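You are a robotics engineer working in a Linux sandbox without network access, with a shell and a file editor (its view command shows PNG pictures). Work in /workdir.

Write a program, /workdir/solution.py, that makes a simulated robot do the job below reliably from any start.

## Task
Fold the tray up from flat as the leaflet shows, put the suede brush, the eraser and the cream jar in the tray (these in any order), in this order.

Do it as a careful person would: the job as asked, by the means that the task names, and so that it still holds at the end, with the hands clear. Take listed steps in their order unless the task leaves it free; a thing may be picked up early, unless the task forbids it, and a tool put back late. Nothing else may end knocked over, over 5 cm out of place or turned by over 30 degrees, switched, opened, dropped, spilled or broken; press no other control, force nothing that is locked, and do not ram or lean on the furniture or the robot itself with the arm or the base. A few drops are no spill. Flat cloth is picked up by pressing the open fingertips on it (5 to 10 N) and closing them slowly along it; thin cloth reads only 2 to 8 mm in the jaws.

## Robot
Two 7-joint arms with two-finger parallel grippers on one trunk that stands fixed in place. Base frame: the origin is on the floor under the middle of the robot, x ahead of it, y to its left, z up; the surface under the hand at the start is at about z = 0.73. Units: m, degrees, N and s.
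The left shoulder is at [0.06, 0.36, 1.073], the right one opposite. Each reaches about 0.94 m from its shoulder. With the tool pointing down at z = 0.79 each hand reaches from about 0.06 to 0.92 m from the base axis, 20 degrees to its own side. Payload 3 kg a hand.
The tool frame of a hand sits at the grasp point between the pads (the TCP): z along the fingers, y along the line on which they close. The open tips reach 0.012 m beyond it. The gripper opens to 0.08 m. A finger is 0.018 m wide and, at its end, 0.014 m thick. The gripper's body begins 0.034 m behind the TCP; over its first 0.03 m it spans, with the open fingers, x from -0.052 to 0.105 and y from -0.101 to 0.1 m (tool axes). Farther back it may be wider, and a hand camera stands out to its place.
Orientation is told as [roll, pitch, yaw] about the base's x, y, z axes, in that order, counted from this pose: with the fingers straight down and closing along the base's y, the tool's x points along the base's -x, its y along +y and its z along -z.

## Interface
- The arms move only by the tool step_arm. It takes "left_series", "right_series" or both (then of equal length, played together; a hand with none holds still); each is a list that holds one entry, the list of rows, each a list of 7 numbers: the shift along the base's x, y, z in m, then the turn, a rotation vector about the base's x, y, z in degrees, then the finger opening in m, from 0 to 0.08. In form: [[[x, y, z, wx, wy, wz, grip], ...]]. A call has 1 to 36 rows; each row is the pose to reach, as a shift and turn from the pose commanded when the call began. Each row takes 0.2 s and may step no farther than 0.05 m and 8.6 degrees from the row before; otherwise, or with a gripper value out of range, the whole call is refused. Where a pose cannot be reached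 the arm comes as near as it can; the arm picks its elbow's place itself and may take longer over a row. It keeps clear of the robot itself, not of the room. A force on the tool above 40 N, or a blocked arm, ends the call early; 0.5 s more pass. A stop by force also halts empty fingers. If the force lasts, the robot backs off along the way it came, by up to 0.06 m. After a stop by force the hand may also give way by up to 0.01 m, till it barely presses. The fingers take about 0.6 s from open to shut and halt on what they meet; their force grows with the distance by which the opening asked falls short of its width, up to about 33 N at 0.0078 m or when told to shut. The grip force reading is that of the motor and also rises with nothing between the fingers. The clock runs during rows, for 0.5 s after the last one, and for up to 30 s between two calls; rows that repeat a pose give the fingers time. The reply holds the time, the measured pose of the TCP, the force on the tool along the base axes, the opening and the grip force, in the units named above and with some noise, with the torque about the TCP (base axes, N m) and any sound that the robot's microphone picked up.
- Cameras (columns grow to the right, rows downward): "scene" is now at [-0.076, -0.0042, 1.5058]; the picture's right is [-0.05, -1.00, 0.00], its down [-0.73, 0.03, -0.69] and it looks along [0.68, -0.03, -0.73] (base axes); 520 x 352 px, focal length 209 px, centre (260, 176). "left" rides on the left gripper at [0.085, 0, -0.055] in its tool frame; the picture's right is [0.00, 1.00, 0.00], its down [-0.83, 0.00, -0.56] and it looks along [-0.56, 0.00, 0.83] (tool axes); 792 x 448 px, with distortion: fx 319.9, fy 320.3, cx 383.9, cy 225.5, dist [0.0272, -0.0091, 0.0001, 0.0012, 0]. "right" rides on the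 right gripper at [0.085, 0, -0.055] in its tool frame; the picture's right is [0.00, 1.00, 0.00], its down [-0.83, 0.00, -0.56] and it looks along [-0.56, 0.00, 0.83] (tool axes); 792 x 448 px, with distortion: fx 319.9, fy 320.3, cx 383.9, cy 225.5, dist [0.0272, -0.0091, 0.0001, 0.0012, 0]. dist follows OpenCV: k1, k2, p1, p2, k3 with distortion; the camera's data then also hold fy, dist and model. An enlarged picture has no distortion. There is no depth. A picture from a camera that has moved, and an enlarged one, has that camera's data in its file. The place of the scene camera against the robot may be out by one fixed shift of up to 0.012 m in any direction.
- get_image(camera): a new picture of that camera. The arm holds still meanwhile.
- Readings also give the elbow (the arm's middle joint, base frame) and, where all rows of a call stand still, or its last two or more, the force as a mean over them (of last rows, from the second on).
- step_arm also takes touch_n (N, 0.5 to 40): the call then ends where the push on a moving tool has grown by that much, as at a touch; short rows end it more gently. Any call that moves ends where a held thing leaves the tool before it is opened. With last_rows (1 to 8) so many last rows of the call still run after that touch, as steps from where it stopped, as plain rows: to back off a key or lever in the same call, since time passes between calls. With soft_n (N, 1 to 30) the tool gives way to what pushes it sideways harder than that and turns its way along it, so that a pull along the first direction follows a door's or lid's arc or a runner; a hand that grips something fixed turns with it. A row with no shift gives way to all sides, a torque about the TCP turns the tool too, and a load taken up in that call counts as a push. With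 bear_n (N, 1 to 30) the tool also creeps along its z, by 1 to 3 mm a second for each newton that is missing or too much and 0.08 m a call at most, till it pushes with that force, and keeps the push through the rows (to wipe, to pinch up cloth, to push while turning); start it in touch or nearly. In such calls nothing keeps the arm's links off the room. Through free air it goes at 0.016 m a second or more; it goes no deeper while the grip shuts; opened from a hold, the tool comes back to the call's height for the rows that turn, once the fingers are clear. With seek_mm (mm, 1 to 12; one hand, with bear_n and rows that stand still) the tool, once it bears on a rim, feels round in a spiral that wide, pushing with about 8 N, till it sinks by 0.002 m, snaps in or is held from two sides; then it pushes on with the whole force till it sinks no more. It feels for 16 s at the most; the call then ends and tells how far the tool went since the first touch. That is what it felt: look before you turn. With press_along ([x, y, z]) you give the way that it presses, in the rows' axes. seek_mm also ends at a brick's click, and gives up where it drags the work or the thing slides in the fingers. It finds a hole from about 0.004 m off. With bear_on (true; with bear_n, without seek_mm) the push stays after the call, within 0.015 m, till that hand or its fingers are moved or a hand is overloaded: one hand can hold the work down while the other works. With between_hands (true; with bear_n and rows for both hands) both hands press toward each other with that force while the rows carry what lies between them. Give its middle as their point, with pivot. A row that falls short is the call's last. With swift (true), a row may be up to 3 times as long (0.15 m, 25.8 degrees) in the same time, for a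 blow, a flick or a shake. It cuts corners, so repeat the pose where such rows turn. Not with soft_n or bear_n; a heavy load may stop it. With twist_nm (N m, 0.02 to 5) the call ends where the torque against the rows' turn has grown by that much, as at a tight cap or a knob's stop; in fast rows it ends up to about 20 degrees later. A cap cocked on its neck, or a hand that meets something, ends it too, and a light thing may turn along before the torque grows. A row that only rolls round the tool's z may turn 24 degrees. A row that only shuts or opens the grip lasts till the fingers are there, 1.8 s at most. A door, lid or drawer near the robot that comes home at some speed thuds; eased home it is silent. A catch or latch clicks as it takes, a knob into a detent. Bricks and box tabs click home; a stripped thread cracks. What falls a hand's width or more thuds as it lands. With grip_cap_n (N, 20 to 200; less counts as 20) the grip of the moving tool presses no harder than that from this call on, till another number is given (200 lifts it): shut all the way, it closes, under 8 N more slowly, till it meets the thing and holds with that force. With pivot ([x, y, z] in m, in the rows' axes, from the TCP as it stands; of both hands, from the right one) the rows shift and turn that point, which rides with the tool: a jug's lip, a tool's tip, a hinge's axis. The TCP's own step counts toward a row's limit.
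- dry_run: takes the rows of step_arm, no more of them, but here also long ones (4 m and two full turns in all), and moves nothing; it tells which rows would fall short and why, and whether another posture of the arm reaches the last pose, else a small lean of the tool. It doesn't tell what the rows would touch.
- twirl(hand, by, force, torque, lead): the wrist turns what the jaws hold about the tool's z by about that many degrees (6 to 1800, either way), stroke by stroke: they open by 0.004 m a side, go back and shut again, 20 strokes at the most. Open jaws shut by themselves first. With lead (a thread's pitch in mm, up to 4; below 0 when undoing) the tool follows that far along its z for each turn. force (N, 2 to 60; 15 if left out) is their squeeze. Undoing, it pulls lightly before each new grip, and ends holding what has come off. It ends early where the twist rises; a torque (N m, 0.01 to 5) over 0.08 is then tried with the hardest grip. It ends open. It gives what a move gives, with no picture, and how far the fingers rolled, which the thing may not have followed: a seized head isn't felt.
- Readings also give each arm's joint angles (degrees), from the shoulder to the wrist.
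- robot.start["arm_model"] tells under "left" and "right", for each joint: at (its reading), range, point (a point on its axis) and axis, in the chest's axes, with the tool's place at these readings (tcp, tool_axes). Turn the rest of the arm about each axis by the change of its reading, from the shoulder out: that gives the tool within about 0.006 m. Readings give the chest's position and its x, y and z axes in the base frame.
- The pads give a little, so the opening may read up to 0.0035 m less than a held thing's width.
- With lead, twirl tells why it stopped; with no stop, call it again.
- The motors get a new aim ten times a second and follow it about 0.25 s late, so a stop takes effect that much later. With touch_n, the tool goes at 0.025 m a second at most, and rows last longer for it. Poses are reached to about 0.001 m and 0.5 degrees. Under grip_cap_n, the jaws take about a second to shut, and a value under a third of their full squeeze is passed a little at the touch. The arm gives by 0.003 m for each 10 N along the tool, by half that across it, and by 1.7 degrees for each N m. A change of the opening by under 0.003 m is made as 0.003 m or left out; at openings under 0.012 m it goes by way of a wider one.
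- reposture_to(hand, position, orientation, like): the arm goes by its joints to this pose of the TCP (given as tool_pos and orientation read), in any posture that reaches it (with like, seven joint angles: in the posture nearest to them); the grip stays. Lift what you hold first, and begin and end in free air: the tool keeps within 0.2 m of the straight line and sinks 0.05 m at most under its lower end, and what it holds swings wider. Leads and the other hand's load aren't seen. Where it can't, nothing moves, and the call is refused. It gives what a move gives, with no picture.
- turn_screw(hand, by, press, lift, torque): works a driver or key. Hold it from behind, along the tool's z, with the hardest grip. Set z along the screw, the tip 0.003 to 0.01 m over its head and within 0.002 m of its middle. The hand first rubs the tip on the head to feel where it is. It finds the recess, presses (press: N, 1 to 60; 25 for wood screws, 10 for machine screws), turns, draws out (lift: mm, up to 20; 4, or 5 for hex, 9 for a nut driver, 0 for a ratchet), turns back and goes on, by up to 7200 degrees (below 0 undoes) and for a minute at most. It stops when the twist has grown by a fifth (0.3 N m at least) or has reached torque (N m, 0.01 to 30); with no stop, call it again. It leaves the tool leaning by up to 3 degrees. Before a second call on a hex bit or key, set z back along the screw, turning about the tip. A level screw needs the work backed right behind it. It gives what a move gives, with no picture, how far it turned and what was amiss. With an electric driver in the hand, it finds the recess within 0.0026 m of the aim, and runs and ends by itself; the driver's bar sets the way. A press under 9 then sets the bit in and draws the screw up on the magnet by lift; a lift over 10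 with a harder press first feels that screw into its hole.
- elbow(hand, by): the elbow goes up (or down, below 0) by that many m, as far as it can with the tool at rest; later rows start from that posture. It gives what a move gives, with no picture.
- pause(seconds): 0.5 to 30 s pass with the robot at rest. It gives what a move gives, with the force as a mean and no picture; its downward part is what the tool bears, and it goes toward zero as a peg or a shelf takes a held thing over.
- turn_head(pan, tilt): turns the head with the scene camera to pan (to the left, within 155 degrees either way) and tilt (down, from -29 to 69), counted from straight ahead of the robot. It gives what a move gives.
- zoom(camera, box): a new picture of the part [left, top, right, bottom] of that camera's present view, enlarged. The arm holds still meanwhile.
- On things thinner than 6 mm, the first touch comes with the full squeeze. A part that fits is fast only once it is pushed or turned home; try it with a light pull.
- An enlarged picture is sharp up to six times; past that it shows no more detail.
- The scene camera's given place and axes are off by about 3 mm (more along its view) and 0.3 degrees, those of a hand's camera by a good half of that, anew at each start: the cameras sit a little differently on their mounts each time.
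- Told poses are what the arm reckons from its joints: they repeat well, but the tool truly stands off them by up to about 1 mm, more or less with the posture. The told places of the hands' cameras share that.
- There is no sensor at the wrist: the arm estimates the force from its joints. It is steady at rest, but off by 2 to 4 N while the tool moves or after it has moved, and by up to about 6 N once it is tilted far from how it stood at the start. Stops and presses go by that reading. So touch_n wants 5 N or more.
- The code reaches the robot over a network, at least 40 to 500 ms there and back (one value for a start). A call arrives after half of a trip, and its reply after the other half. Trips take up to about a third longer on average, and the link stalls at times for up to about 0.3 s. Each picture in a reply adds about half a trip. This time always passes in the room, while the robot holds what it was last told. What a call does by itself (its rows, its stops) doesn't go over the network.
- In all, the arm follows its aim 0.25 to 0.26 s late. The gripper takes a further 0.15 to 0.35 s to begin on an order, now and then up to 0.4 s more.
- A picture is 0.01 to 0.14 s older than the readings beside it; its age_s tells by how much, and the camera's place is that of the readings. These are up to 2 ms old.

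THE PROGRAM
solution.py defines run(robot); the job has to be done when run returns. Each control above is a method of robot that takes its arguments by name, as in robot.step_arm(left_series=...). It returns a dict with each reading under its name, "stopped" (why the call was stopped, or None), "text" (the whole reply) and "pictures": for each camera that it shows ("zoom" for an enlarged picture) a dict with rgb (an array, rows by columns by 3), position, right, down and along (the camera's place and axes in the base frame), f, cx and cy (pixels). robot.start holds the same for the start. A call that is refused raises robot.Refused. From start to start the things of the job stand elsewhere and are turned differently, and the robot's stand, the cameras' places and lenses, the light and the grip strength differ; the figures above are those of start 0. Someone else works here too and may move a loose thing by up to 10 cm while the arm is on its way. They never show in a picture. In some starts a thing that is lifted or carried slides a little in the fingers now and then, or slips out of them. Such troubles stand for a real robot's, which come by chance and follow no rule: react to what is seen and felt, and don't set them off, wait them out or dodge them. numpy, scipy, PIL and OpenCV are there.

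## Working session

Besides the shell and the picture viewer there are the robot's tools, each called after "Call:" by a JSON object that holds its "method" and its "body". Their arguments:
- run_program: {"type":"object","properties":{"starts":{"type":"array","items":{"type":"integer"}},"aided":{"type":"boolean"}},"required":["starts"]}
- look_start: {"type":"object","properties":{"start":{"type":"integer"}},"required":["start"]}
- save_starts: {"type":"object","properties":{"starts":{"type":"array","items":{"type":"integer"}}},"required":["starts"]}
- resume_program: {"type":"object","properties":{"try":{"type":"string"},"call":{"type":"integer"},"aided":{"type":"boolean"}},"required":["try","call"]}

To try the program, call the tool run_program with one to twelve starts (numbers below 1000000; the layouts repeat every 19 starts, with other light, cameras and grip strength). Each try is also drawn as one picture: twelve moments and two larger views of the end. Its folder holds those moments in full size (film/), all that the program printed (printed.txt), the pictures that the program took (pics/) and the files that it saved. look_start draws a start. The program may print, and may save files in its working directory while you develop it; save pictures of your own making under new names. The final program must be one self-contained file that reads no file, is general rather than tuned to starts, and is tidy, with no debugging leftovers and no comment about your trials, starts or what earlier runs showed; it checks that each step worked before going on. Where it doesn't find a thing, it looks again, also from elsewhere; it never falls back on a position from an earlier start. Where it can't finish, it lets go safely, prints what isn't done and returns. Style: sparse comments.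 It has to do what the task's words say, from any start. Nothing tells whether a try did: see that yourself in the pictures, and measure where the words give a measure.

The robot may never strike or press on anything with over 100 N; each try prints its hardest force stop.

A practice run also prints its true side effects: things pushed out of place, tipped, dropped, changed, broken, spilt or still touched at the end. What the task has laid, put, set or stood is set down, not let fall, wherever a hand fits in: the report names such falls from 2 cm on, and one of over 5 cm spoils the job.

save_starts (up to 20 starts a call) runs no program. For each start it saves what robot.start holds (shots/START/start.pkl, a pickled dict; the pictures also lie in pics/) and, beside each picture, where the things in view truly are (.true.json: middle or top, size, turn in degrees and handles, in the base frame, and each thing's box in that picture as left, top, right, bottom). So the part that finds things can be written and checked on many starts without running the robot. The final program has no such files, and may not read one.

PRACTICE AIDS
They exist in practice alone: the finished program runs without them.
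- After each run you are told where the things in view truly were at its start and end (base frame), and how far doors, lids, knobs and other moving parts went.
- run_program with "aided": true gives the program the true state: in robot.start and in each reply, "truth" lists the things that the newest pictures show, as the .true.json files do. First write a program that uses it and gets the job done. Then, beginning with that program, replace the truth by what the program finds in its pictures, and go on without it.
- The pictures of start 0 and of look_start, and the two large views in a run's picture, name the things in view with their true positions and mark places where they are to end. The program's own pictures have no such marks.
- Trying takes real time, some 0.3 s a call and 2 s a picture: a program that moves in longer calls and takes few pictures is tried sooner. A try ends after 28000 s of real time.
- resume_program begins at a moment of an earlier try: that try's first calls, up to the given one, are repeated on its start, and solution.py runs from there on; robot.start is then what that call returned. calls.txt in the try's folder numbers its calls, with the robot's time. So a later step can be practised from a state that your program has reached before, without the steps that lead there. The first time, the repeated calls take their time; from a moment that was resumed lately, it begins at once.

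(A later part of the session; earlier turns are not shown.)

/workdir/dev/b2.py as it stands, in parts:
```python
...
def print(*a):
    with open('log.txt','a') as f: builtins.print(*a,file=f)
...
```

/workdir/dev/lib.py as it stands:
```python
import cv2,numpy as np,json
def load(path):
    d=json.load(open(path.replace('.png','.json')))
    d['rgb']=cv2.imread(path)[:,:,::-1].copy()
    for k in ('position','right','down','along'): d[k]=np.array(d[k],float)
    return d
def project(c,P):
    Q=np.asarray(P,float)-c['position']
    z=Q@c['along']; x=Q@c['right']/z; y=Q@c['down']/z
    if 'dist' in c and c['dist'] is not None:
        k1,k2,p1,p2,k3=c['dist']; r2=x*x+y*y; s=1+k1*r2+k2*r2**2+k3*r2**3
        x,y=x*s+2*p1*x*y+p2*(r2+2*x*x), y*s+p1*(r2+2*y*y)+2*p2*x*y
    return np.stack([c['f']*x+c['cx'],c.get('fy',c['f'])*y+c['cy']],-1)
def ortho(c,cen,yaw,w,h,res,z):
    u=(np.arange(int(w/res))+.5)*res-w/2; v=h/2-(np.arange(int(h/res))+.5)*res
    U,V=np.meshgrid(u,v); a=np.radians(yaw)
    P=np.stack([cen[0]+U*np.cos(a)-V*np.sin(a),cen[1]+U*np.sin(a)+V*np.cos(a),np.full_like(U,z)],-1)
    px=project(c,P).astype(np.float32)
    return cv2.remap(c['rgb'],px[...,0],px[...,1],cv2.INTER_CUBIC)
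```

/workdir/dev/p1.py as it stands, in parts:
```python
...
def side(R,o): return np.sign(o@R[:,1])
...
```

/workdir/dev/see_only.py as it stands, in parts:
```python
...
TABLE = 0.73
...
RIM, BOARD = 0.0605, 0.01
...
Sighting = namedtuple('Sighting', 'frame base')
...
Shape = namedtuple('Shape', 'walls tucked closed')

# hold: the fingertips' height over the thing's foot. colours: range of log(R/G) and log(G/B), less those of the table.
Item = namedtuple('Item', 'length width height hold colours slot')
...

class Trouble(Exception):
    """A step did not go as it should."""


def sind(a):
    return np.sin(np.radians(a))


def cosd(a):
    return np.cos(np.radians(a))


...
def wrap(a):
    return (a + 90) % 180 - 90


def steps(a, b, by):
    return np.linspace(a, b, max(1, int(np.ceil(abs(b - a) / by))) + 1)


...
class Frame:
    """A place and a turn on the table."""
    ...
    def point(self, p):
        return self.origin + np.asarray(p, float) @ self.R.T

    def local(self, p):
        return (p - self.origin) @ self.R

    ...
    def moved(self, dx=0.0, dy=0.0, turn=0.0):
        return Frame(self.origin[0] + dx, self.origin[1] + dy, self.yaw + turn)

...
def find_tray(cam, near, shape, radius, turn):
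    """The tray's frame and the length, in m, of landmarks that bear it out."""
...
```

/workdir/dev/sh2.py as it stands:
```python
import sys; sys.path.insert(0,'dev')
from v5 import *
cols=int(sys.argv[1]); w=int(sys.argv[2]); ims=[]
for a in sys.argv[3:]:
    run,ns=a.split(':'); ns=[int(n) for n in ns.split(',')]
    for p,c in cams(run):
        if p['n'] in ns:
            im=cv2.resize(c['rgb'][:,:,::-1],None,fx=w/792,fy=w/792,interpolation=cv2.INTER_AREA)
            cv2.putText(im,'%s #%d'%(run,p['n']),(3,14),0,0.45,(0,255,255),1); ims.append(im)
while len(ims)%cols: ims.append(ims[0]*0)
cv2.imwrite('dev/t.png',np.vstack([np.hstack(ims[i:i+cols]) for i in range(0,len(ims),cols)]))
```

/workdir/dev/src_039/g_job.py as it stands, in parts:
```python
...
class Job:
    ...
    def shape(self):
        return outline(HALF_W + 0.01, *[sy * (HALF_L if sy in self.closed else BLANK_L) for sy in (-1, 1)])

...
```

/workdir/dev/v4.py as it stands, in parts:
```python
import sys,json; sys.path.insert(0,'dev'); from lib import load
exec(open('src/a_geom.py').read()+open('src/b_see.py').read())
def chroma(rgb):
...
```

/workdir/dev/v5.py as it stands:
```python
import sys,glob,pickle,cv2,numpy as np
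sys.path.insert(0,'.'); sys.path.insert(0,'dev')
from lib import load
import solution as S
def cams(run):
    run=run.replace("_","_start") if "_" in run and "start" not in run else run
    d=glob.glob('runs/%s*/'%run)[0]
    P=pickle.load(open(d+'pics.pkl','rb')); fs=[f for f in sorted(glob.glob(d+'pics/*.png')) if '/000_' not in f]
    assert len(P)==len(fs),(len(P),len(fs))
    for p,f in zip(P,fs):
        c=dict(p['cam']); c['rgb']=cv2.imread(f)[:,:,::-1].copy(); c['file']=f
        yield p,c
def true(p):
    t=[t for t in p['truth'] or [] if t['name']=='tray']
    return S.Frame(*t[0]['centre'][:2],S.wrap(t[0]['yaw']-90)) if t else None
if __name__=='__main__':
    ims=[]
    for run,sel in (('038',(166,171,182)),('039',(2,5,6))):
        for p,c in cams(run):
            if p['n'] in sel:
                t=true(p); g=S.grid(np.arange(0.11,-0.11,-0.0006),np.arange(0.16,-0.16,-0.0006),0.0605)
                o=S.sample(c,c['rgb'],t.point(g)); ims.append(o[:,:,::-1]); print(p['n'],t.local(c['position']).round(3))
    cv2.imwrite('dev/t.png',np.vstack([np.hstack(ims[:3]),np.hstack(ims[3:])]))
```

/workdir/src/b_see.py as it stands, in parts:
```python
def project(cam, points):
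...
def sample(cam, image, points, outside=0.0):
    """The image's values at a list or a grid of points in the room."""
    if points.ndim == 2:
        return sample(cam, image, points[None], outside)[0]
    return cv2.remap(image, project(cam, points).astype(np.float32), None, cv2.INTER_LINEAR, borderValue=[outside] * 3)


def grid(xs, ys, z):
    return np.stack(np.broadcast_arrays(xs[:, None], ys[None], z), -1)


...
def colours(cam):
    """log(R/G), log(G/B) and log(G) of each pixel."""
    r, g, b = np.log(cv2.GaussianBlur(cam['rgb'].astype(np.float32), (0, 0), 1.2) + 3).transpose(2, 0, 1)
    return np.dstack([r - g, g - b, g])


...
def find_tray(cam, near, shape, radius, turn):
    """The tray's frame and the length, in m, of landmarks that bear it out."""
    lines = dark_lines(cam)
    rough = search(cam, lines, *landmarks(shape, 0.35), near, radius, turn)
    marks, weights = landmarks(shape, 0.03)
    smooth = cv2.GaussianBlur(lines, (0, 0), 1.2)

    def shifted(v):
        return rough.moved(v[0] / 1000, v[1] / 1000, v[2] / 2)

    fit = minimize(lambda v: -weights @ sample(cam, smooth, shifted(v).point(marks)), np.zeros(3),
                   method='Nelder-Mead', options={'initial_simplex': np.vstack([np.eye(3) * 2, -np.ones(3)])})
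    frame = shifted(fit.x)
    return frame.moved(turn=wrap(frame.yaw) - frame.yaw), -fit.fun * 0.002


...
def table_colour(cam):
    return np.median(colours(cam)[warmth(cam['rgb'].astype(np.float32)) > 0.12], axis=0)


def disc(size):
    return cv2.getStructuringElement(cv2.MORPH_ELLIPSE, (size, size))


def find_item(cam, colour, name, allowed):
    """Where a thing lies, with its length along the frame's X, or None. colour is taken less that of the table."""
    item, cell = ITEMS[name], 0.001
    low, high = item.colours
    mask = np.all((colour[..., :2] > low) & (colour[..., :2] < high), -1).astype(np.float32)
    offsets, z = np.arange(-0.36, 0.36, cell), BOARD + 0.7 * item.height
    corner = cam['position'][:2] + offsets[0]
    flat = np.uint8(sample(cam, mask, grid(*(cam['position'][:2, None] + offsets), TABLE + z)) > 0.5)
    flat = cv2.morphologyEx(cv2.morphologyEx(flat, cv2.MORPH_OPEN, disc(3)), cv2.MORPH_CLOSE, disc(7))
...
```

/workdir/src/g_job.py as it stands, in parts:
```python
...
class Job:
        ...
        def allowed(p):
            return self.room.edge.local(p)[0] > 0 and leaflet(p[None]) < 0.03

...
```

View /workdir/dev/t.png

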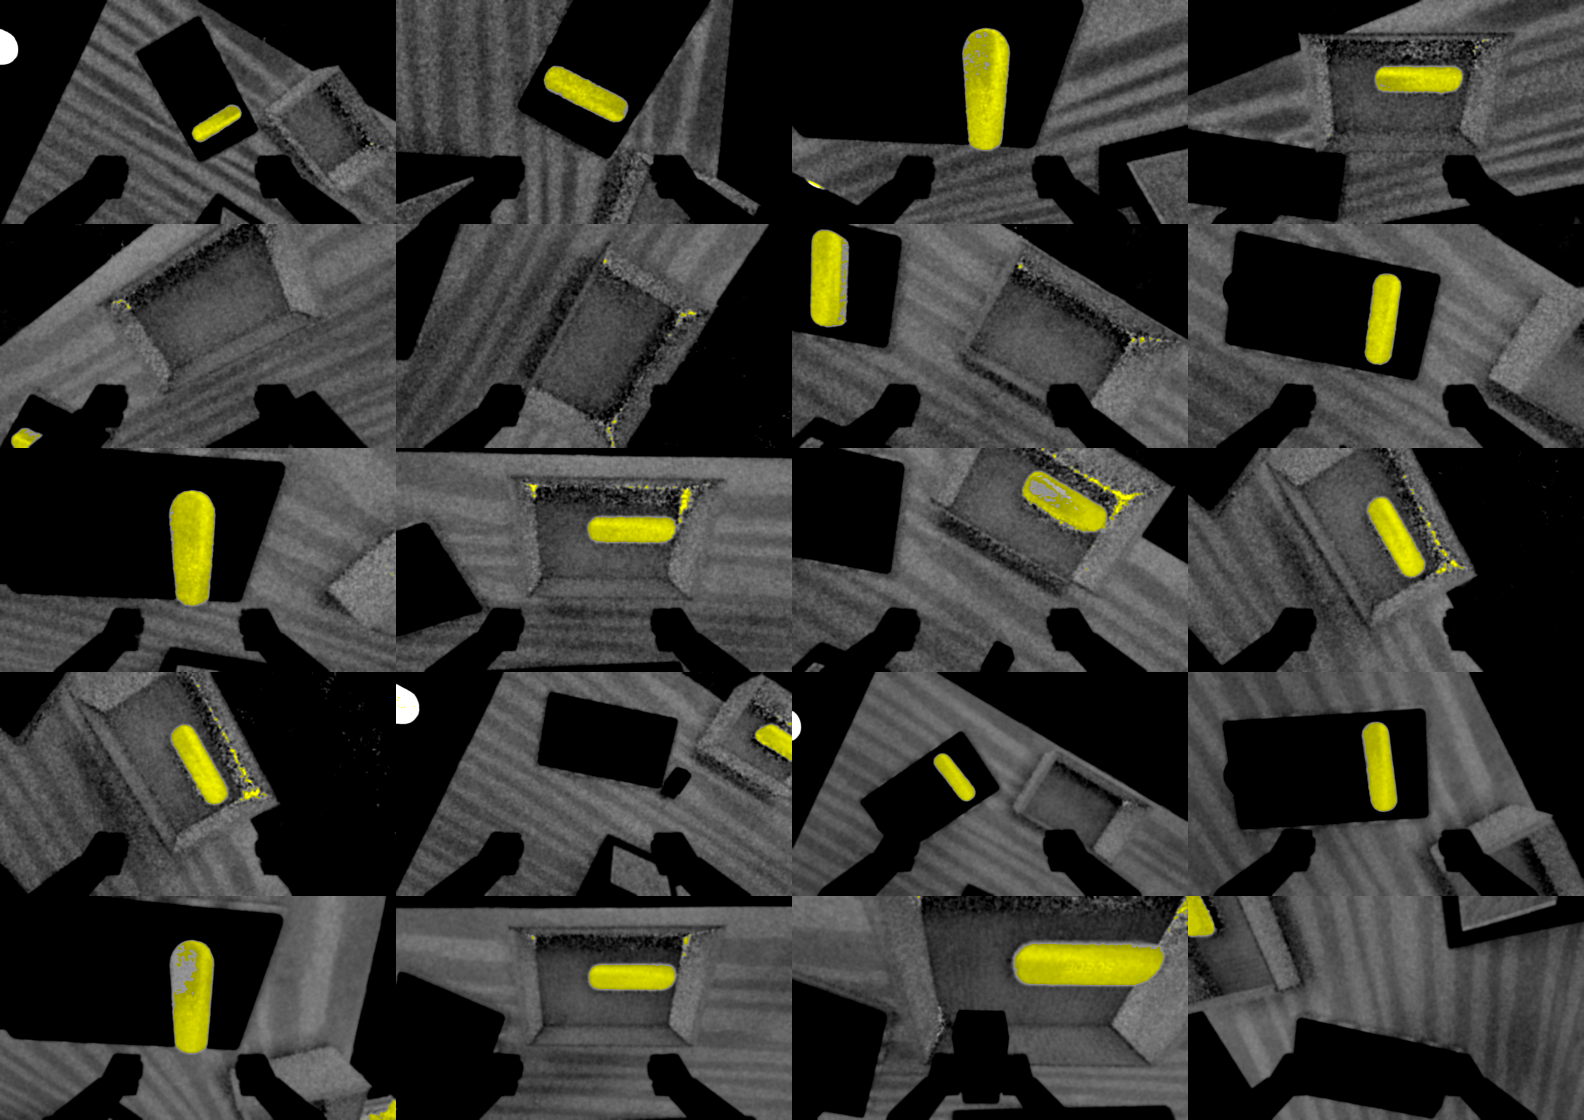

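```bash
cd /workdir && python3 - <<'E'
s=open('src/a_geom.py').read()
a=s.index('# hold: the'); b=s.index('class Trouble')
s=s[:a]+'''# hold: the fingertips' height over the thing's foot. hue: weights on the channels of colours() under which the thing
# stands out from the table by more than levels. slot: its usual place and turn in the tray.
Item = namedtuple('Item', 'length width height hold hue levels slot')
ITEMS = {
    'suede brush': Item(0.116, 0.034, 0.030, 0.013, (1, -0.35, 0.03), (0.025, 0.04, 0.055), (-0.015, 0.03, 90)),
    'eraser': Item(0.064, 0.026, 0.021, 0.010, (-1, 1, 0.1), (0.3, 0.45), (0.02, -0.055, 0)),
    'cream jar': Item(0.046, 0.046, 0.041, 0.018, (-1, 0.2, 0), (0.32, 0.45), (0.033, 0.04, 0)),
}


'''+s[b:]
open('src/a_geom.py','w').write(s)
s=open('src/b_see.py').read()
a=s.index('def find_item')
s=s[:a]+'''def blobs(cam, mask, z):
    """The frames, lengths and widths of a mask's patches that lie wholly in the picture, taken to be at height z."""
    cell = 0.001
    xs, ys = cam['position'][:2, None] + np.arange(-0.36, 0.36, cell)
    mask = mask.astype(np.float32)
    flat = np.uint8(sample(cam, mask, grid(xs, ys, TABLE + z)) > 0.5)
    for operation, size in ((cv2.MORPH_OPEN, 3), (cv2.MORPH_CLOSE, 7), (cv2.MORPH_OPEN, 9)):
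        flat = cv2.morphologyEx(flat, operation, disc(size))
    for blob in cv2.findContours(flat, cv2.RETR_EXTERNAL, cv2.CHAIN_APPROX_SIMPLE)[0]:
        (j, i), (width, length), angle = cv2.minAreaRect(blob)
        frame = Frame(xs[0] + cell * i, ys[0] + cell * j, wrap(90 * (width > length) - angle))
        around = np.column_stack([xs[blob[:, 0, 1]], ys[blob[:, 0, 0]], np.full(len(blob), TABLE + z)])
        pixels = project(cam, around)
        if np.all((pixels > 4) & (pixels < np.array(mask.shape[::-1]) - 5)):
            yield frame, cell * max(length, width), cell * min(length, width)


def find_item(cam, colour, name, allowed):
    """Where a thing lies, with its length along the frame's X, or None. colour is taken less that of the table."""
    item = ITEMS[name]
    z = BOARD + 0.7 * item.height
    likeness = cv2.GaussianBlur(colour @ np.float32(item.hue), (0, 0), 1.2) * (colour[..., 2] > -1.5)
    finds = [(abs(length - item.length) + abs(width - item.width), frame)
             for least in item.levels for frame, length, width in blobs(cam, likeness > least, z)
             if 0.6 < length / item.length < 1.6 and 0.4 < width / item.width < 1.9 and allowed(frame.origin)]
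    if not finds:
        return None
    frame = min(finds, key=lambda find: find[0])[1]
    if name == 'eraser':
        # Only its sleeve is yellow.
        ends = sample(cam, colour, frame.point([(-0.031, 0, z), (0.031, 0, z)]))
        whiteness = ends[:, 2] - ends[:, 1]
        frame = Frame(*frame.point((0.008 * np.sign(whiteness[1] - whiteness[0]), 0, 0))[:2], frame.yaw)
    beside = grid(steps(-0.4, 0.4, 0.1) * item.length, np.array([-1, 1]) * (item.width / 2 + 0.014), BOARD)
    on_board = np.mean(sample(cam, colour, frame.point(beside))[..., 1] < -0.18) > 0.45
    return Sighting(frame, BOARD * on_board)


'''
open('src/b_see.py','w').write(s)
E
cat src/a_geom.py src/b_see.py > dev/see_only.py
cat > dev/v10.py <<'E'
import sys; sys.path.insert(0,'dev')
from v5 import *
import see_only as N
# item finder on all right-camera pictures: misses and bad finds
for run in sys.argv[1:]:
    L=list(cams(run)); wood=S.table_colour(L[1][1]); st={n:[0,0,0] for n in N.ITEMS}; last={}
    for p,c in L:
        for t in p['truth'] or []: last[t['name']]=t
        if 'right' not in c['file'] or len(p.get('closed',(1,2)))<2: continue
        col=N.colours(c)-wood
        for name in N.ITEMS:
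            t=[t for t in p['truth'] or [] if t['name']==name]
            r=N.find_item(c,col,name,lambda q:True)
            T=last.get(name); held=T and T['centre'][2]>0.78
            if held: continue
            if r:
                f=N.Frame(*T['centre'][:2],T['yaw']) if T else N.Frame(0,0)
                e=f.local(r.frame.origin)[:2]*1000; a=0 if name=='cream jar' else N.wrap(r.frame.yaw-f.yaw)
                d=np.linalg.norm(c['position'][:2]-f.origin[:2])
                st[name][0]+=1
                if np.hypot(*e)>(6 if d<0.04 else 20) or abs(a)>(5 if d<0.04 else 25): st[name][1]+=1; print(run,p['n'],name,'err',e.round(),round(a),'d %.2f'%d,'base',r.base,T and T['centre'])
            elif t:
                px=N.project(c,np.array(t[0]['centre']))
                if 80<px[0]<712 and 50<px[1]<270: st[name][2]+=1; print(run,p['n'],name,'MISS',px.round(),'h %.2f'%(c['position'][2]-0.73))
    print(run,st)
E
python3 dev/v10.py 040 041_5 041_17
```

```text
040 15 eraser err [-24. 102.] -25 d 0.27 base 0.01 [0.649, -0.211, 0.75]
040 19 eraser err [ 7. 10.] -30 d 0.31 base 0.01 [0.649, -0.211, 0.75]
040 40 cream jar MISS [213. 247.] h 0.16
040 53 eraser err [-122.  293.] 79 d 0.31 base 0.01 [0.586, 0.02, 0.743]
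040 55 eraser err [-115.  286.] 58 d 0.33 base 0.01 [0.586, 0.02, 0.743]
040 {'suede brush': [10, 0, 0], 'eraser': [15, 4, 0], 'cream jar': [8, 0, 1]}
041_5 3 suede brush MISS [460.  51.] h 0.42
041_5 244 eraser MISS [ 86. 266.] h 0.34
041_5 305 suede brush MISS [170.  75.] h 0.25
041_5 318 eraser err [ 52. 480.] -57 d 0.28 base 0.01 [0.667, 0.162, 0.74]
041_5 324 eraser err [ 51. 470.] 65 d 0.47 base 0.01 [0.667, 0.162, 0.74]
041_5 326 eraser err [ 49. 451.] 89 d 0.48 base 0.01 [0.667, 0.162, 0.74]
041_5 349 eraser err [18.  9.] 2 d 0.30 base 0.0 [0.667, 0.162, 0.74]
041_5 398 eraser err [-36. 279.] 64 d 0.27 base 0.01 [0.592, -0.029, 0.745]
041_5 400 eraser err [-41. 259.] 83 d 0.27 base 0.01 [0.592, -0.029, 0.745]
041_5 406 eraser err [-53. -96.] -84 d 0.12 base 0.01 [0.592, -0.028, 0.745]
041_5 419 eraser err [-30. 284.] 57 d 0.20 base 0.01 [0.592, -0.029, 0.745]
041_5 421 eraser err [-36. 278.] 64 d 0.27 base 0.01 [0.592, -0.029, 0.745]
041_5 423 eraser err [-37. 268.] 66 d 0.29 base 0.01 [0.592, -0.029, 0.745]
041_5 429 eraser err [ -50. -149.] -87 d 0.18 base 0.01 [0.592, -0.029, 0.745]
041_5 518 eraser err [25.  7.] -1 d 0.25 base 0.0 [0.702, 0.09, 0.74]
041_5 522 eraser err [118. 396.] 53 d 0.31 base 0.01 [0.702, 0.09, 0.74]
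041_5 524 eraser err [113. 390.] 61 d 0.40 base 0.01 [0.702, 0.09, 0.74]
041_5 526 eraser err [109. 371.] 87 d 0.42 base 0.01 [0.702, 0.09, 0.74]
041_5 532 eraser err [ 50. -31.] -77 d 0.19 base 0.01 [0.702, 0.09, 0.74]
041_5 545 eraser err [119. 396.] 51 d 0.31 base 0.01 [0.702, 0.09, 0.74]
041_5 547 eraser err [113. 390.] 58 d 0.40 base 0.01 [0.702, 0.09, 0.74]
041_5 549 eraser err [108. 371.] 87 d 0.42 base 0.01 [0.702, 0.09, 0.74]
041_5 555 eraser err [ 51. -32.] -86 d 0.19 base 0.01 [0.702, 0.09, 0.74]
041_5 {'suede brush': [36, 0, 2], 'eraser': [69, 20, 1], 'cream jar': [25, 0, 0]}
041_17 239 eraser err [-10.  90.] 37 d 0.08 base 0.01 [0.781, -0.299, 0.75]
041_17 252 cream jar err [-11. -42.] 0 d 0.41 base 0.01 [0.859, -0.337, 0.76]
041_17 262 cream jar err [-17. -68.] 0 d 0.40 base 0.01 [0.859, -0.337, 0.76]
041_17 273 eraser err [ 18. 100.] 35 d 0.21 base 0.01 [0.781, -0.3, 0.75]
041_17 283 eraser err [ 17. 101.] 36 d 0.21 base 0.01 [0.781, -0.3, 0.75]
041_17 287 eraser err [ 17. 100.] 33 d 0.21 base 0.01 [0.781, -0.3, 0.75]
041_17 293 eraser err [ 17. 100.] 33 d 0.21 base 0.01 [0.781, -0.3, 0.75]
041_17 297 eraser err [ 16. 102.] 36 d 0.21 base 0.01 [0.781, -0.3, 0.75]
041_17 301 eraser err [ 16. 101.] 41 d 0.21 base 0.01 [0.781, -0.3, 0.75]
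041_17 303 eraser err [ 17. 101.] 33 d 0.21 base 0.01 [0.781, -0.3, 0.75]
041_17 307 eraser err [18. 99.] 33 d 0.21 base 0.01 [0.781, -0.3, 0.75]
041_17 311 eraser err [17. 99.] 33 d 0.21 base 0.01 [0.781, -0.3, 0.75]
041_17 313 eraser err [17. 99.] 31 d 0.21 base 0.01 [0.781, -0.3, 0.75]
041_17 317 eraser err [17. 99.] 33 d 0.21 base 0.01 [0.781, -0.3, 0.75]
041_17 321 eraser err [ 16. 101.] 33 d 0.21 base 0.01 [0.781, -0.3, 0.75]
041_17 323 eraser err [ 18. 101.] 33 d 0.21 base 0.01 [0.781, -0.3, 0.75]
041_17 333 suede brush err [586. 142.] 11 d 0.29 base 0.01 [0.618, 0.032, 0.748]
041_17 347 eraser err [-15.  80.] 33 d 0.04 base 0.01 [0.781, -0.3, 0.75]
041_17 353 eraser err [-83.   3.] 13 d 0.17 base 0.01 [0.781, -0.3, 0.75]
041_17 360 suede brush err [568. 160.] 7 d 0.26 base 0.01 [0.618, 0.032, 0.748]
041_17 366 eraser err [-8. 93.] -74 d 0.17 base 0.01 [0.781, -0.3, 0.75]
041_17 370 suede brush err [568. 158.] 7 d 0.26 base 0.01 [0.618, 0.032, 0.748]
041_17 374 suede brush err [570. 152.] 12 d 0.27 base 0.01 [0.618, 0.032, 0.748]
041_17 376 suede brush err [700. 119.] 20 d 0.38 base 0.01 [0.618, 0.032, 0.748]
041_17 376 eraser err [-8. 94.] -72 d 0.17 base 0.01 [0.781, -0.3, 0.75]
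041_17 384 suede brush err [575. 149.] 9 d 0.28 base 0.01 [0.618, 0.032, 0.748]
041_17 390 suede brush err [787. 147.] 20 d 0.45 base 0.01 [0.618, 0.032, 0.748]
041_17 398 suede brush err [567. 157.] 9 d 0.26 base 0.01 [0.618, 0.032, 0.748]
041_17 402 suede brush err [571. 150.] 10 d 0.27 base 0.01 [0.618, 0.032, 0.748]
041_17 404 suede brush err [702. 124.] 12 d 0.38 base 0.01 [0.618, 0.032, 0.748]
041_17 404 eraser err [-9. 92.] -74 d 0.17 base 0.01 [0.781, -0.3, 0.75]
041_17 412 suede brush err [574. 150.] 10 d 0.28 base 0.01 [0.618, 0.032, 0.748]
041_17 429 suede brush err [566. 155.] 13 d 0.26 base 0.01 [0.618, 0.032, 0.748]
041_17 433 eraser err [-20.  83.] 19 d 0.04 base 0.01 [0.782, -0.3, 0.75]
041_17 439 eraser err [-82.   5.] 10 d 0.16 base 0.01 [0.782, -0.3, 0.75]
041_17 {'suede brush': [26, 12, 0], 'eraser': [82, 21, 0], 'cream jar': [79, 2, 0]}
```

```bash
cd /workdir && cat > dev/v11.py <<'E'
import sys; sys.path.insert(0,'dev')
from v5 import *
import see_only as N
shape=N.Shape({1:90,-1:90},{1,-1},{1,-1}); rng=np.random.default_rng(0)
for run in sys.argv[1:]:
    for p,c in cams(run):
        t=true(p)
        if t is None or len(p.get('closed',()))<2 or np.linalg.norm(t.local(c['position'])[:2])>0.16 or p['radius']>0.25: continue
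        if run!='040' and p['n']>300: continue
        f,q=N.find_tray(c,t.moved(0.003,-0.003,1),shape,0.016,4)
        qs=[]
        for k in range(14):
            a=rng.uniform(0,360); d=rng.uniform(0.035,0.15)
            g,qq=N.find_tray(c,t.moved(d*N.cosd(a),d*N.sind(a),rng.uniform(-5,5)),shape,0.016,4); qs.append(qq)
        g,qw=N.find_tray(c,t.moved(0.03,0.03,3),shape,0.2,30)
        print(run,p['n'],t.local(c['position']).round(2),'q%.3f'%q,(t.local(f.origin)[:2]*1000).round(),'wrong',np.sort(qs)[-3:].round(2),'wide q%.2f'%qw,(t.local(g.origin)[:2]*1000).round())
E
python3 dev/v11.py 040 041_5 041_17
```

```text
040 8 [-0.04  0.01  0.25] q0.374 [-2.  1.] wrong [0.22 0.22 0.23] wide q0.37 [-2.  1.]
040 15 [-0.05 -0.09  0.25] q0.355 [-3.  0.] wrong [0.12 0.18 0.35] wide q0.35 [-3.  0.]
040 19 [-0.05 -0.03  0.25] q0.418 [-3.  0.] wrong [0.11 0.11 0.25] wide q0.42 [-3.  0.]
040 31 [-0.02 -0.05  0.16] q0.257 [ 2. -0.] wrong [0.19 0.19 0.2 ] wide q0.23 [1. 0.]
040 36 [-0.05 -0.03  0.25] q0.409 [-3.  0.] wrong [0.23 0.24 0.41] wide q0.41 [-3.  0.]
040 46 [-0.06 -0.06  0.16] q0.195 [-3.  1.] wrong [0.1  0.1  0.11] wide q0.20 [-3.  1.]
040 51 [-0.05 -0.03  0.25] q0.410 [-3.  0.] wrong [0.25 0.41 0.41] wide q0.41 [-3.  0.]
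040 61 [-0.06  0.04  0.16] q0.181 [-2.  0.] wrong [0.1  0.1  0.11] wide q0.17 [-3. -3.]
040 66 [-0.05 -0.03  0.25] q0.399 [-3.  0.] wrong [0.26 0.4  0.4 ] wide q0.40 [-3.  0.]
041_5 237 [-0.07 -0.11  0.25] q0.399 [3. 2.] wrong [0.11 0.24 0.25] wide q0.40 [3. 2.]
041_5 244 [-0.05 -0.13  0.34] q0.292 [4. 3.] wrong [0.14 0.17 0.29] wide q0.29 [4. 3.]
041_5 246 [-0.05 -0.09  0.25] q0.386 [1. 1.] wrong [0.08 0.17 0.21] wide q0.39 [1. 1.]
041_5 250 [-0.04 -0.    0.25] q0.319 [1. 0.] wrong [0.14 0.17 0.17] wide q0.32 [1. 0.]
041_5 252 [-0.04 -0.    0.25] q0.346 [ 0. -3.] wrong [0.08 0.23 0.25] wide q0.35 [ 0. -3.]
041_5 259 [-0.05 -0.09  0.25] q0.365 [ 0. -0.] wrong [0.18 0.21 0.22] wide q0.36 [ 0. -0.]
041_5 275 [-0.01 -0.05  0.16] q0.224 [0. 5.] wrong [0.12 0.13 0.16] wide q0.21 [4. 5.]
041_5 280 [-0.05 -0.03  0.25] q0.382 [0. 0.] wrong [0.2  0.21 0.25] wide q0.38 [0. 0.]
041_5 290 [-0.06 -0.06  0.16] q0.185 [3. 2.] wrong [0.09 0.1  0.11] wide q0.18 [3. 2.]
041_5 292 [ 0.01 -0.06  0.16] q0.237 [ 1. -3.] wrong [0.17 0.17 0.18] wide q0.23 [1. 3.]
041_17 207 [-0.06 -0.12  0.25] q0.240 [-1.  1.] wrong [0.19 0.24 0.25] wide q0.25 [ -1. -13.]
041_17 209 [-0.02 -0.06  0.34] q0.238 [ 0. -1.] wrong [0.04 0.19 0.2 ] wide q0.24 [ 0. -1.]
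041_17 211 [-0.02 -0.05  0.25] q0.274 [-2. -2.] wrong [0.04 0.09 0.09] wide q0.27 [-2. -2.]
041_17 220 [-0.03 -0.05  0.25] q0.293 [-2. -2.] wrong [0.08 0.1  0.19] wide q0.29 [-2. -2.]
041_17 224 [-0.01  0.02  0.25] q0.339 [-2. -2.] wrong [0.1  0.11 0.2 ] wide q0.34 [-2. -2.]
041_17 226 [-0.01  0.02  0.25] q0.368 [-2. -1.] wrong [0.19 0.37 0.37] wide q0.37 [-2. -1.]
041_17 233 [-0.05 -0.09  0.25] q0.426 [-1. -2.] wrong [0.14 0.3  0.43] wide q0.43 [-1. -2.]
041_17 247 [-0.02 -0.05  0.16] q0.354 [2. 2.] wrong [0.17 0.26 0.26] wide q0.35 [2. 3.]
041_17 252 [-0.05 -0.03  0.25] q0.446 [-1. -1.] wrong [0.1  0.19 0.26] wide q0.45 [-1. -1.]
041_17 262 [-0.06 -0.06  0.16] q0.209 [-1. -1.] wrong [0.09 0.09 0.12] wide q0.21 [-1. -1.]
041_17 264 [ 0.03 -0.06  0.16] q0.209 [-1. -2.] wrong [0.13 0.16 0.17] wide q0.21 [-1. -2.]
041_17 266 [ 0.08 -0.06  0.16] q0.011 [ 14. -22.] wrong [0.02 0.03 0.03] wide q0.11 [ 230. -132.]
```

```bash
cd /workdir && python3 - <<'E'
def rep(a,b,n=1):
    global s
    assert s.count(a)>=1,a
    if n==1: assert s.count(a)==1,(a,s.count(a))
    s=s.replace(a,b)
s=open('src/a_geom.py').read()
rep("(-1, 1, 0.1), (0.3, 0.45)","(-0.3, 1, 0.1), (0.35, 0.5)")
open('src/a_geom.py','w').write(s)
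s=open('src/b_see.py').read()
rep("""    likeness = cv2.GaussianBlur(colour @ np.float32(item.hue), (0, 0), 1.2) * (colour[..., 2] > -1.5)
""","""    likeness = cv2.GaussianBlur(colour @ np.float32(item.hue), (0, 0), 1.2)
    likeness[(colour[..., 2] < -1.5) | (likeness > 4 * max(item.levels))] = 0
""")
rep("""    return frame.moved(turn=wrap(frame.yaw) - frame.yaw), -fit.fun * 0.002
""","""    support = 0.002 * weights * sample(cam, smooth, frame.point(marks))
    return frame.moved(turn=wrap(frame.yaw) - frame.yaw), min(support[sx * marks[:, 0] > 0].sum() for sx in (1, -1))
""")
rep('''"""The tray's frame and the length, in m, of landmarks that bear it out."""''','''"""The tray's frame and the length, in m, of the landmarks that bear it out on its weaker side."""''')
open('src/b_see.py','w').write(s)
E
cat src/a_geom.py src/b_see.py > dev/see_only.py; python3 dev/v10.py 040 041_5 041_17
cat > dev/v12.py <<'E'
import sys; sys.path.insert(0,'dev')
from v5 import *
import see_only as N
for run in sys.argv[1:]:
    out=[]
    for p,c in cams(run):
        if 'near' not in p or p['n']>400: continue
        t=true(p)
        shape=N.Shape({1:90,-1:90} if p['tucked'] else p['walls'],p['tucked'],p['closed'])
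        f,q=N.find_tray(c,N.Frame(*p['near']),shape,p['radius'],min(p['turn'],45))
        e=np.linalg.norm(t.local(f.origin)[:2])*1000 if t else 999
        out.append('%d:%s%s%.0f%s'%(p['n'],'FWTC'[3 if shape.closed else 2 if shape.tucked else int(max(shape.walls.values())>30)],'gl'[p['radius']>0.02] ,q*1000,'' if e<7 else '(X%d)'%e))
    print(run,' '.join(out))
E
python3 dev/v12.py 041_3 041_5 041_17
```

```text
040 19 eraser err [ 7. 10.] -30 d 0.31 base 0.01 [0.649, -0.211, 0.75]
040 40 cream jar MISS [213. 247.] h 0.16
040 {'suede brush': [10, 0, 0], 'eraser': [12, 1, 0], 'cream jar': [8, 0, 1]}
041_5 3 suede brush MISS [460.  51.] h 0.42
041_5 244 eraser MISS [ 86. 266.] h 0.34
041_5 305 suede brush MISS [170.  75.] h 0.25
041_5 349 eraser err [18.  9.] 2 d 0.30 base 0.0 [0.667, 0.162, 0.74]
041_5 518 eraser err [25.  7.] -1 d 0.25 base 0.0 [0.702, 0.09, 0.74]
041_5 522 eraser err [15. -0.] 58 d 0.31 base 0.01 [0.702, 0.09, 0.74]
041_5 545 eraser err [16. 19.] 85 d 0.31 base 0.01 [0.702, 0.09, 0.74]
041_5 {'suede brush': [36, 0, 2], 'eraser': [56, 4, 1], 'cream jar': [25, 0, 0]}
041_17 252 cream jar err [-11. -42.] 0 d 0.41 base 0.01 [0.859, -0.337, 0.76]
041_17 262 cream jar err [-17. -68.] 0 d 0.40 base 0.01 [0.859, -0.337, 0.76]
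041_17 {'suede brush': [14, 0, 0], 'eraser': [80, 0, 0], 'cream jar': [79, 2, 0]}
041_3 6:Fl42(X306) 8:Fl143 10:Fg98 17:Fl146 19:Fl139 21:Fl146 23:Fg93 30:Fl130 32:Fl128 34:Fl142 36:Fl74 38:Fl122 40:Fl125 42:Fg95 49:Fl107 59:Wg84 61:Wg79 71:Wl76 73:Wl92 80:Wg47 82:Wg70 92:Wl81 94:Wl90 97:Wl90 100:Wl90 103:Wl88
041_5 6:Fl38(X214) 8:Fl169 10:Fg100 17:Fl160 19:Fg96 26:Fl161 28:Fl80 30:Fl102 32:Fl122 34:Fl176 36:Fl159 46:Wg87 48:Wg84 58:Wl84 60:Wl63 67:Wg55 72:Wl70 74:Wl59 76:Wl65 78:Wg54 85:Wl85 87:Wg54 94:Wl83 101:Wg54 103:Wg66 113:Wl62 115:Wl72 122:Wl72 136:Wl30 140:Tl102 147:Tl90 161:Tl86 164:Tl108 175:Tl103 199:Cl126 204:Cl129 215:Cl117 237:Cl164 242:Cl78(X37) 244:Cl137 246:Cl172 250:Cl156 252:Cl165 259:Cl131 275:Cl60 280:Cl110 290:Cl19 292:Cl-0 301:Cl1(X143) 303:Cl25(X7) 305:Cl-0(X142) 307:Cl-0(X142) 314:Cl23(X153) 316:Cl1(X10) 318:Cl14(X159) 322:Cl7(X142) 332:Cl46(X165) 339:Cl7(X142) 341:Cl2 343:Cl7(X142) 360:Cl8(X142) 375:Cl10(X142) 385:Cl26(X144) 387:Cl10(X156) 389:Cl14(X152) 394:Cl14(X142)
041_17 6:Fl33(X215) 8:Fl168 10:Fg107 17:Fl169 19:Fg104 26:Fl138 28:Fl125 30:Fl120 32:Fl91 34:Fl144 36:Fl135 46:Wg76 48:Wg74 60:Wl88 62:Wl74 69:Wg47 71:Wg66 82:Wl29 84:Wl34 91:Wl75 105:Wl66 109:Tl101 114:Tl91 128:Tl84 131:Tl110 142:Tl106 168:Cl116 173:Cl106 184:Cl108 207:Cl102(X12) 209:Cl98 211:Cl126 216:Cl37(X124) 218:Cl59 220:Cl136 224:Cl162 226:Cl173 233:Cl194 247:Cl175 252:Cl175 262:Cl21 264:Cl0 266:Cl49(X231) 273:Cl46(X180) 275:Cl30(X299) 277:Cl46(X179) 279:Cl39(X298) 281:Cl46(X178) 283:Cl46(X178) 285:Cl32(X299) 287:Cl46(X179) 289:Cl39(X298) 291:Cl46(X179) 293:Cl45(X179) 295:Cl32(X299) 297:Cl46(X179) 299:Cl39(X298) 301:Cl46(X179) 303:Cl45(X179) 305:Cl31(X299) 307:Cl46(X179) 309:Cl39(X298) 311:Cl46(X178) 313:Cl45(X178) 315:Cl31(X299) 317:Cl46(X179) 319:Cl40(X298) 321:Cl46(X179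) 323:Cl46(X179) 325:Cl31(X299) 327:Cl15(X263) 329:Cl35(X262) 331:Cl8(X251) 333:Cl15(X288) 335:Cl29(X261) 337:Cl16(X288) 339:Cl35(X262) 341:Cl16(X288) 343:Cl17(X288) 353:Cl44(X209) 360:Cl9(X249) 362:Cl0(X172) 364:Cl11(X253) 366:Cl32(X262) 368:Cl18(X288) 370:Cl11(X247) 372:Cl-0(X177) 374:Cl9(X248) 376:Cl31(X262) 378:Cl17(X288) 380:Cl16(X288) 382:Cl-0(X171) 384:Cl20(X288) 398:Cl11(X252) 400:Cl0(X172)
```

```bash
cd /workdir && python3 dev/sh2.py 3 560 041_17:82,84,91,36,32 041_5:136,28 041_3:36,92; grep -E "#(82|84|91) " runs/041_start17/log.txt | cut -c1-130; grep -E "#13[0-6] " runs/041_start5/log.txt | cut -c1-170
```

```text
  #82 find r0.05 (0.605 0.157 5.7) q0.110 err [0 0] -0.3 | bw=94 fw=94 lbe=-38 lfe=-37 rbe=-38 rfe=-37
#82 t=176 == ears (-1,)
  #84 find r0.05 (0.605 0.156 5.7) q0.125 err [0 0] -0.3 | bw=94 fw=94 lbe=-38 lfe=-37 rbe=-38 rfe=-37
  #91 find r0.05 (0.633 0.121 -9.6) q0.164 err [0 0] -0.6 | bw=94 fw=90 lbe=-38 lfe=-37 rbe=-38 rfe=-37
    #130 r[ -68 -121   33] F[ 1 -1  0] w70 | bw=87 fw=90 lbe=-17 lfe=-34 rbe=90 rfe=89 (0.486 0.220 0.0)
    #131 r[-57 -97  34] F[ 2 -1  0] w32 | bw=87 fw=90 lbe=-17 lfe=-34 rbe=90 rfe=130 (0.486 0.220 0.0)
    #132 r[-62 -87  34] F[ 0  0 -1] w22 | bw=87 fw=90 lbe=-17 lfe=-34 rbe=89 rfe=150 (0.486 0.220 0.0)
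    #133 dwelt bw=87 fw=90 lbe=-17 lfe=-34 rbe=89 rfe=152
    #134 r[ -70 -134   33] F[0 1 0] w70 | bw=87 fw=90 lbe=-17 lfe=-34 rbe=89 rfe=86 (0.487 0.220 0.0)
  #135 right hand out of reach, approached as far as the arm can: row 9 (row 9: the arm would meet the other arm; short by 0.006 m and 5.0 degrees)
    #135 r[ -32 -115  144] F[-1  0 -1] w74 | bw=87 fw=90 lbe=-17 lfe=-34 rbe=89 rfe=86 (0.486 0.220 0.0)
  #136 find r0.05 (0.489 0.222 0.1) q0.080 err [3 2] 0.1 | bw=87 fw=90 lbe=-17 lfe=-34 rbe=89 rfe=86
#136 t=305 == ears (1,)
```

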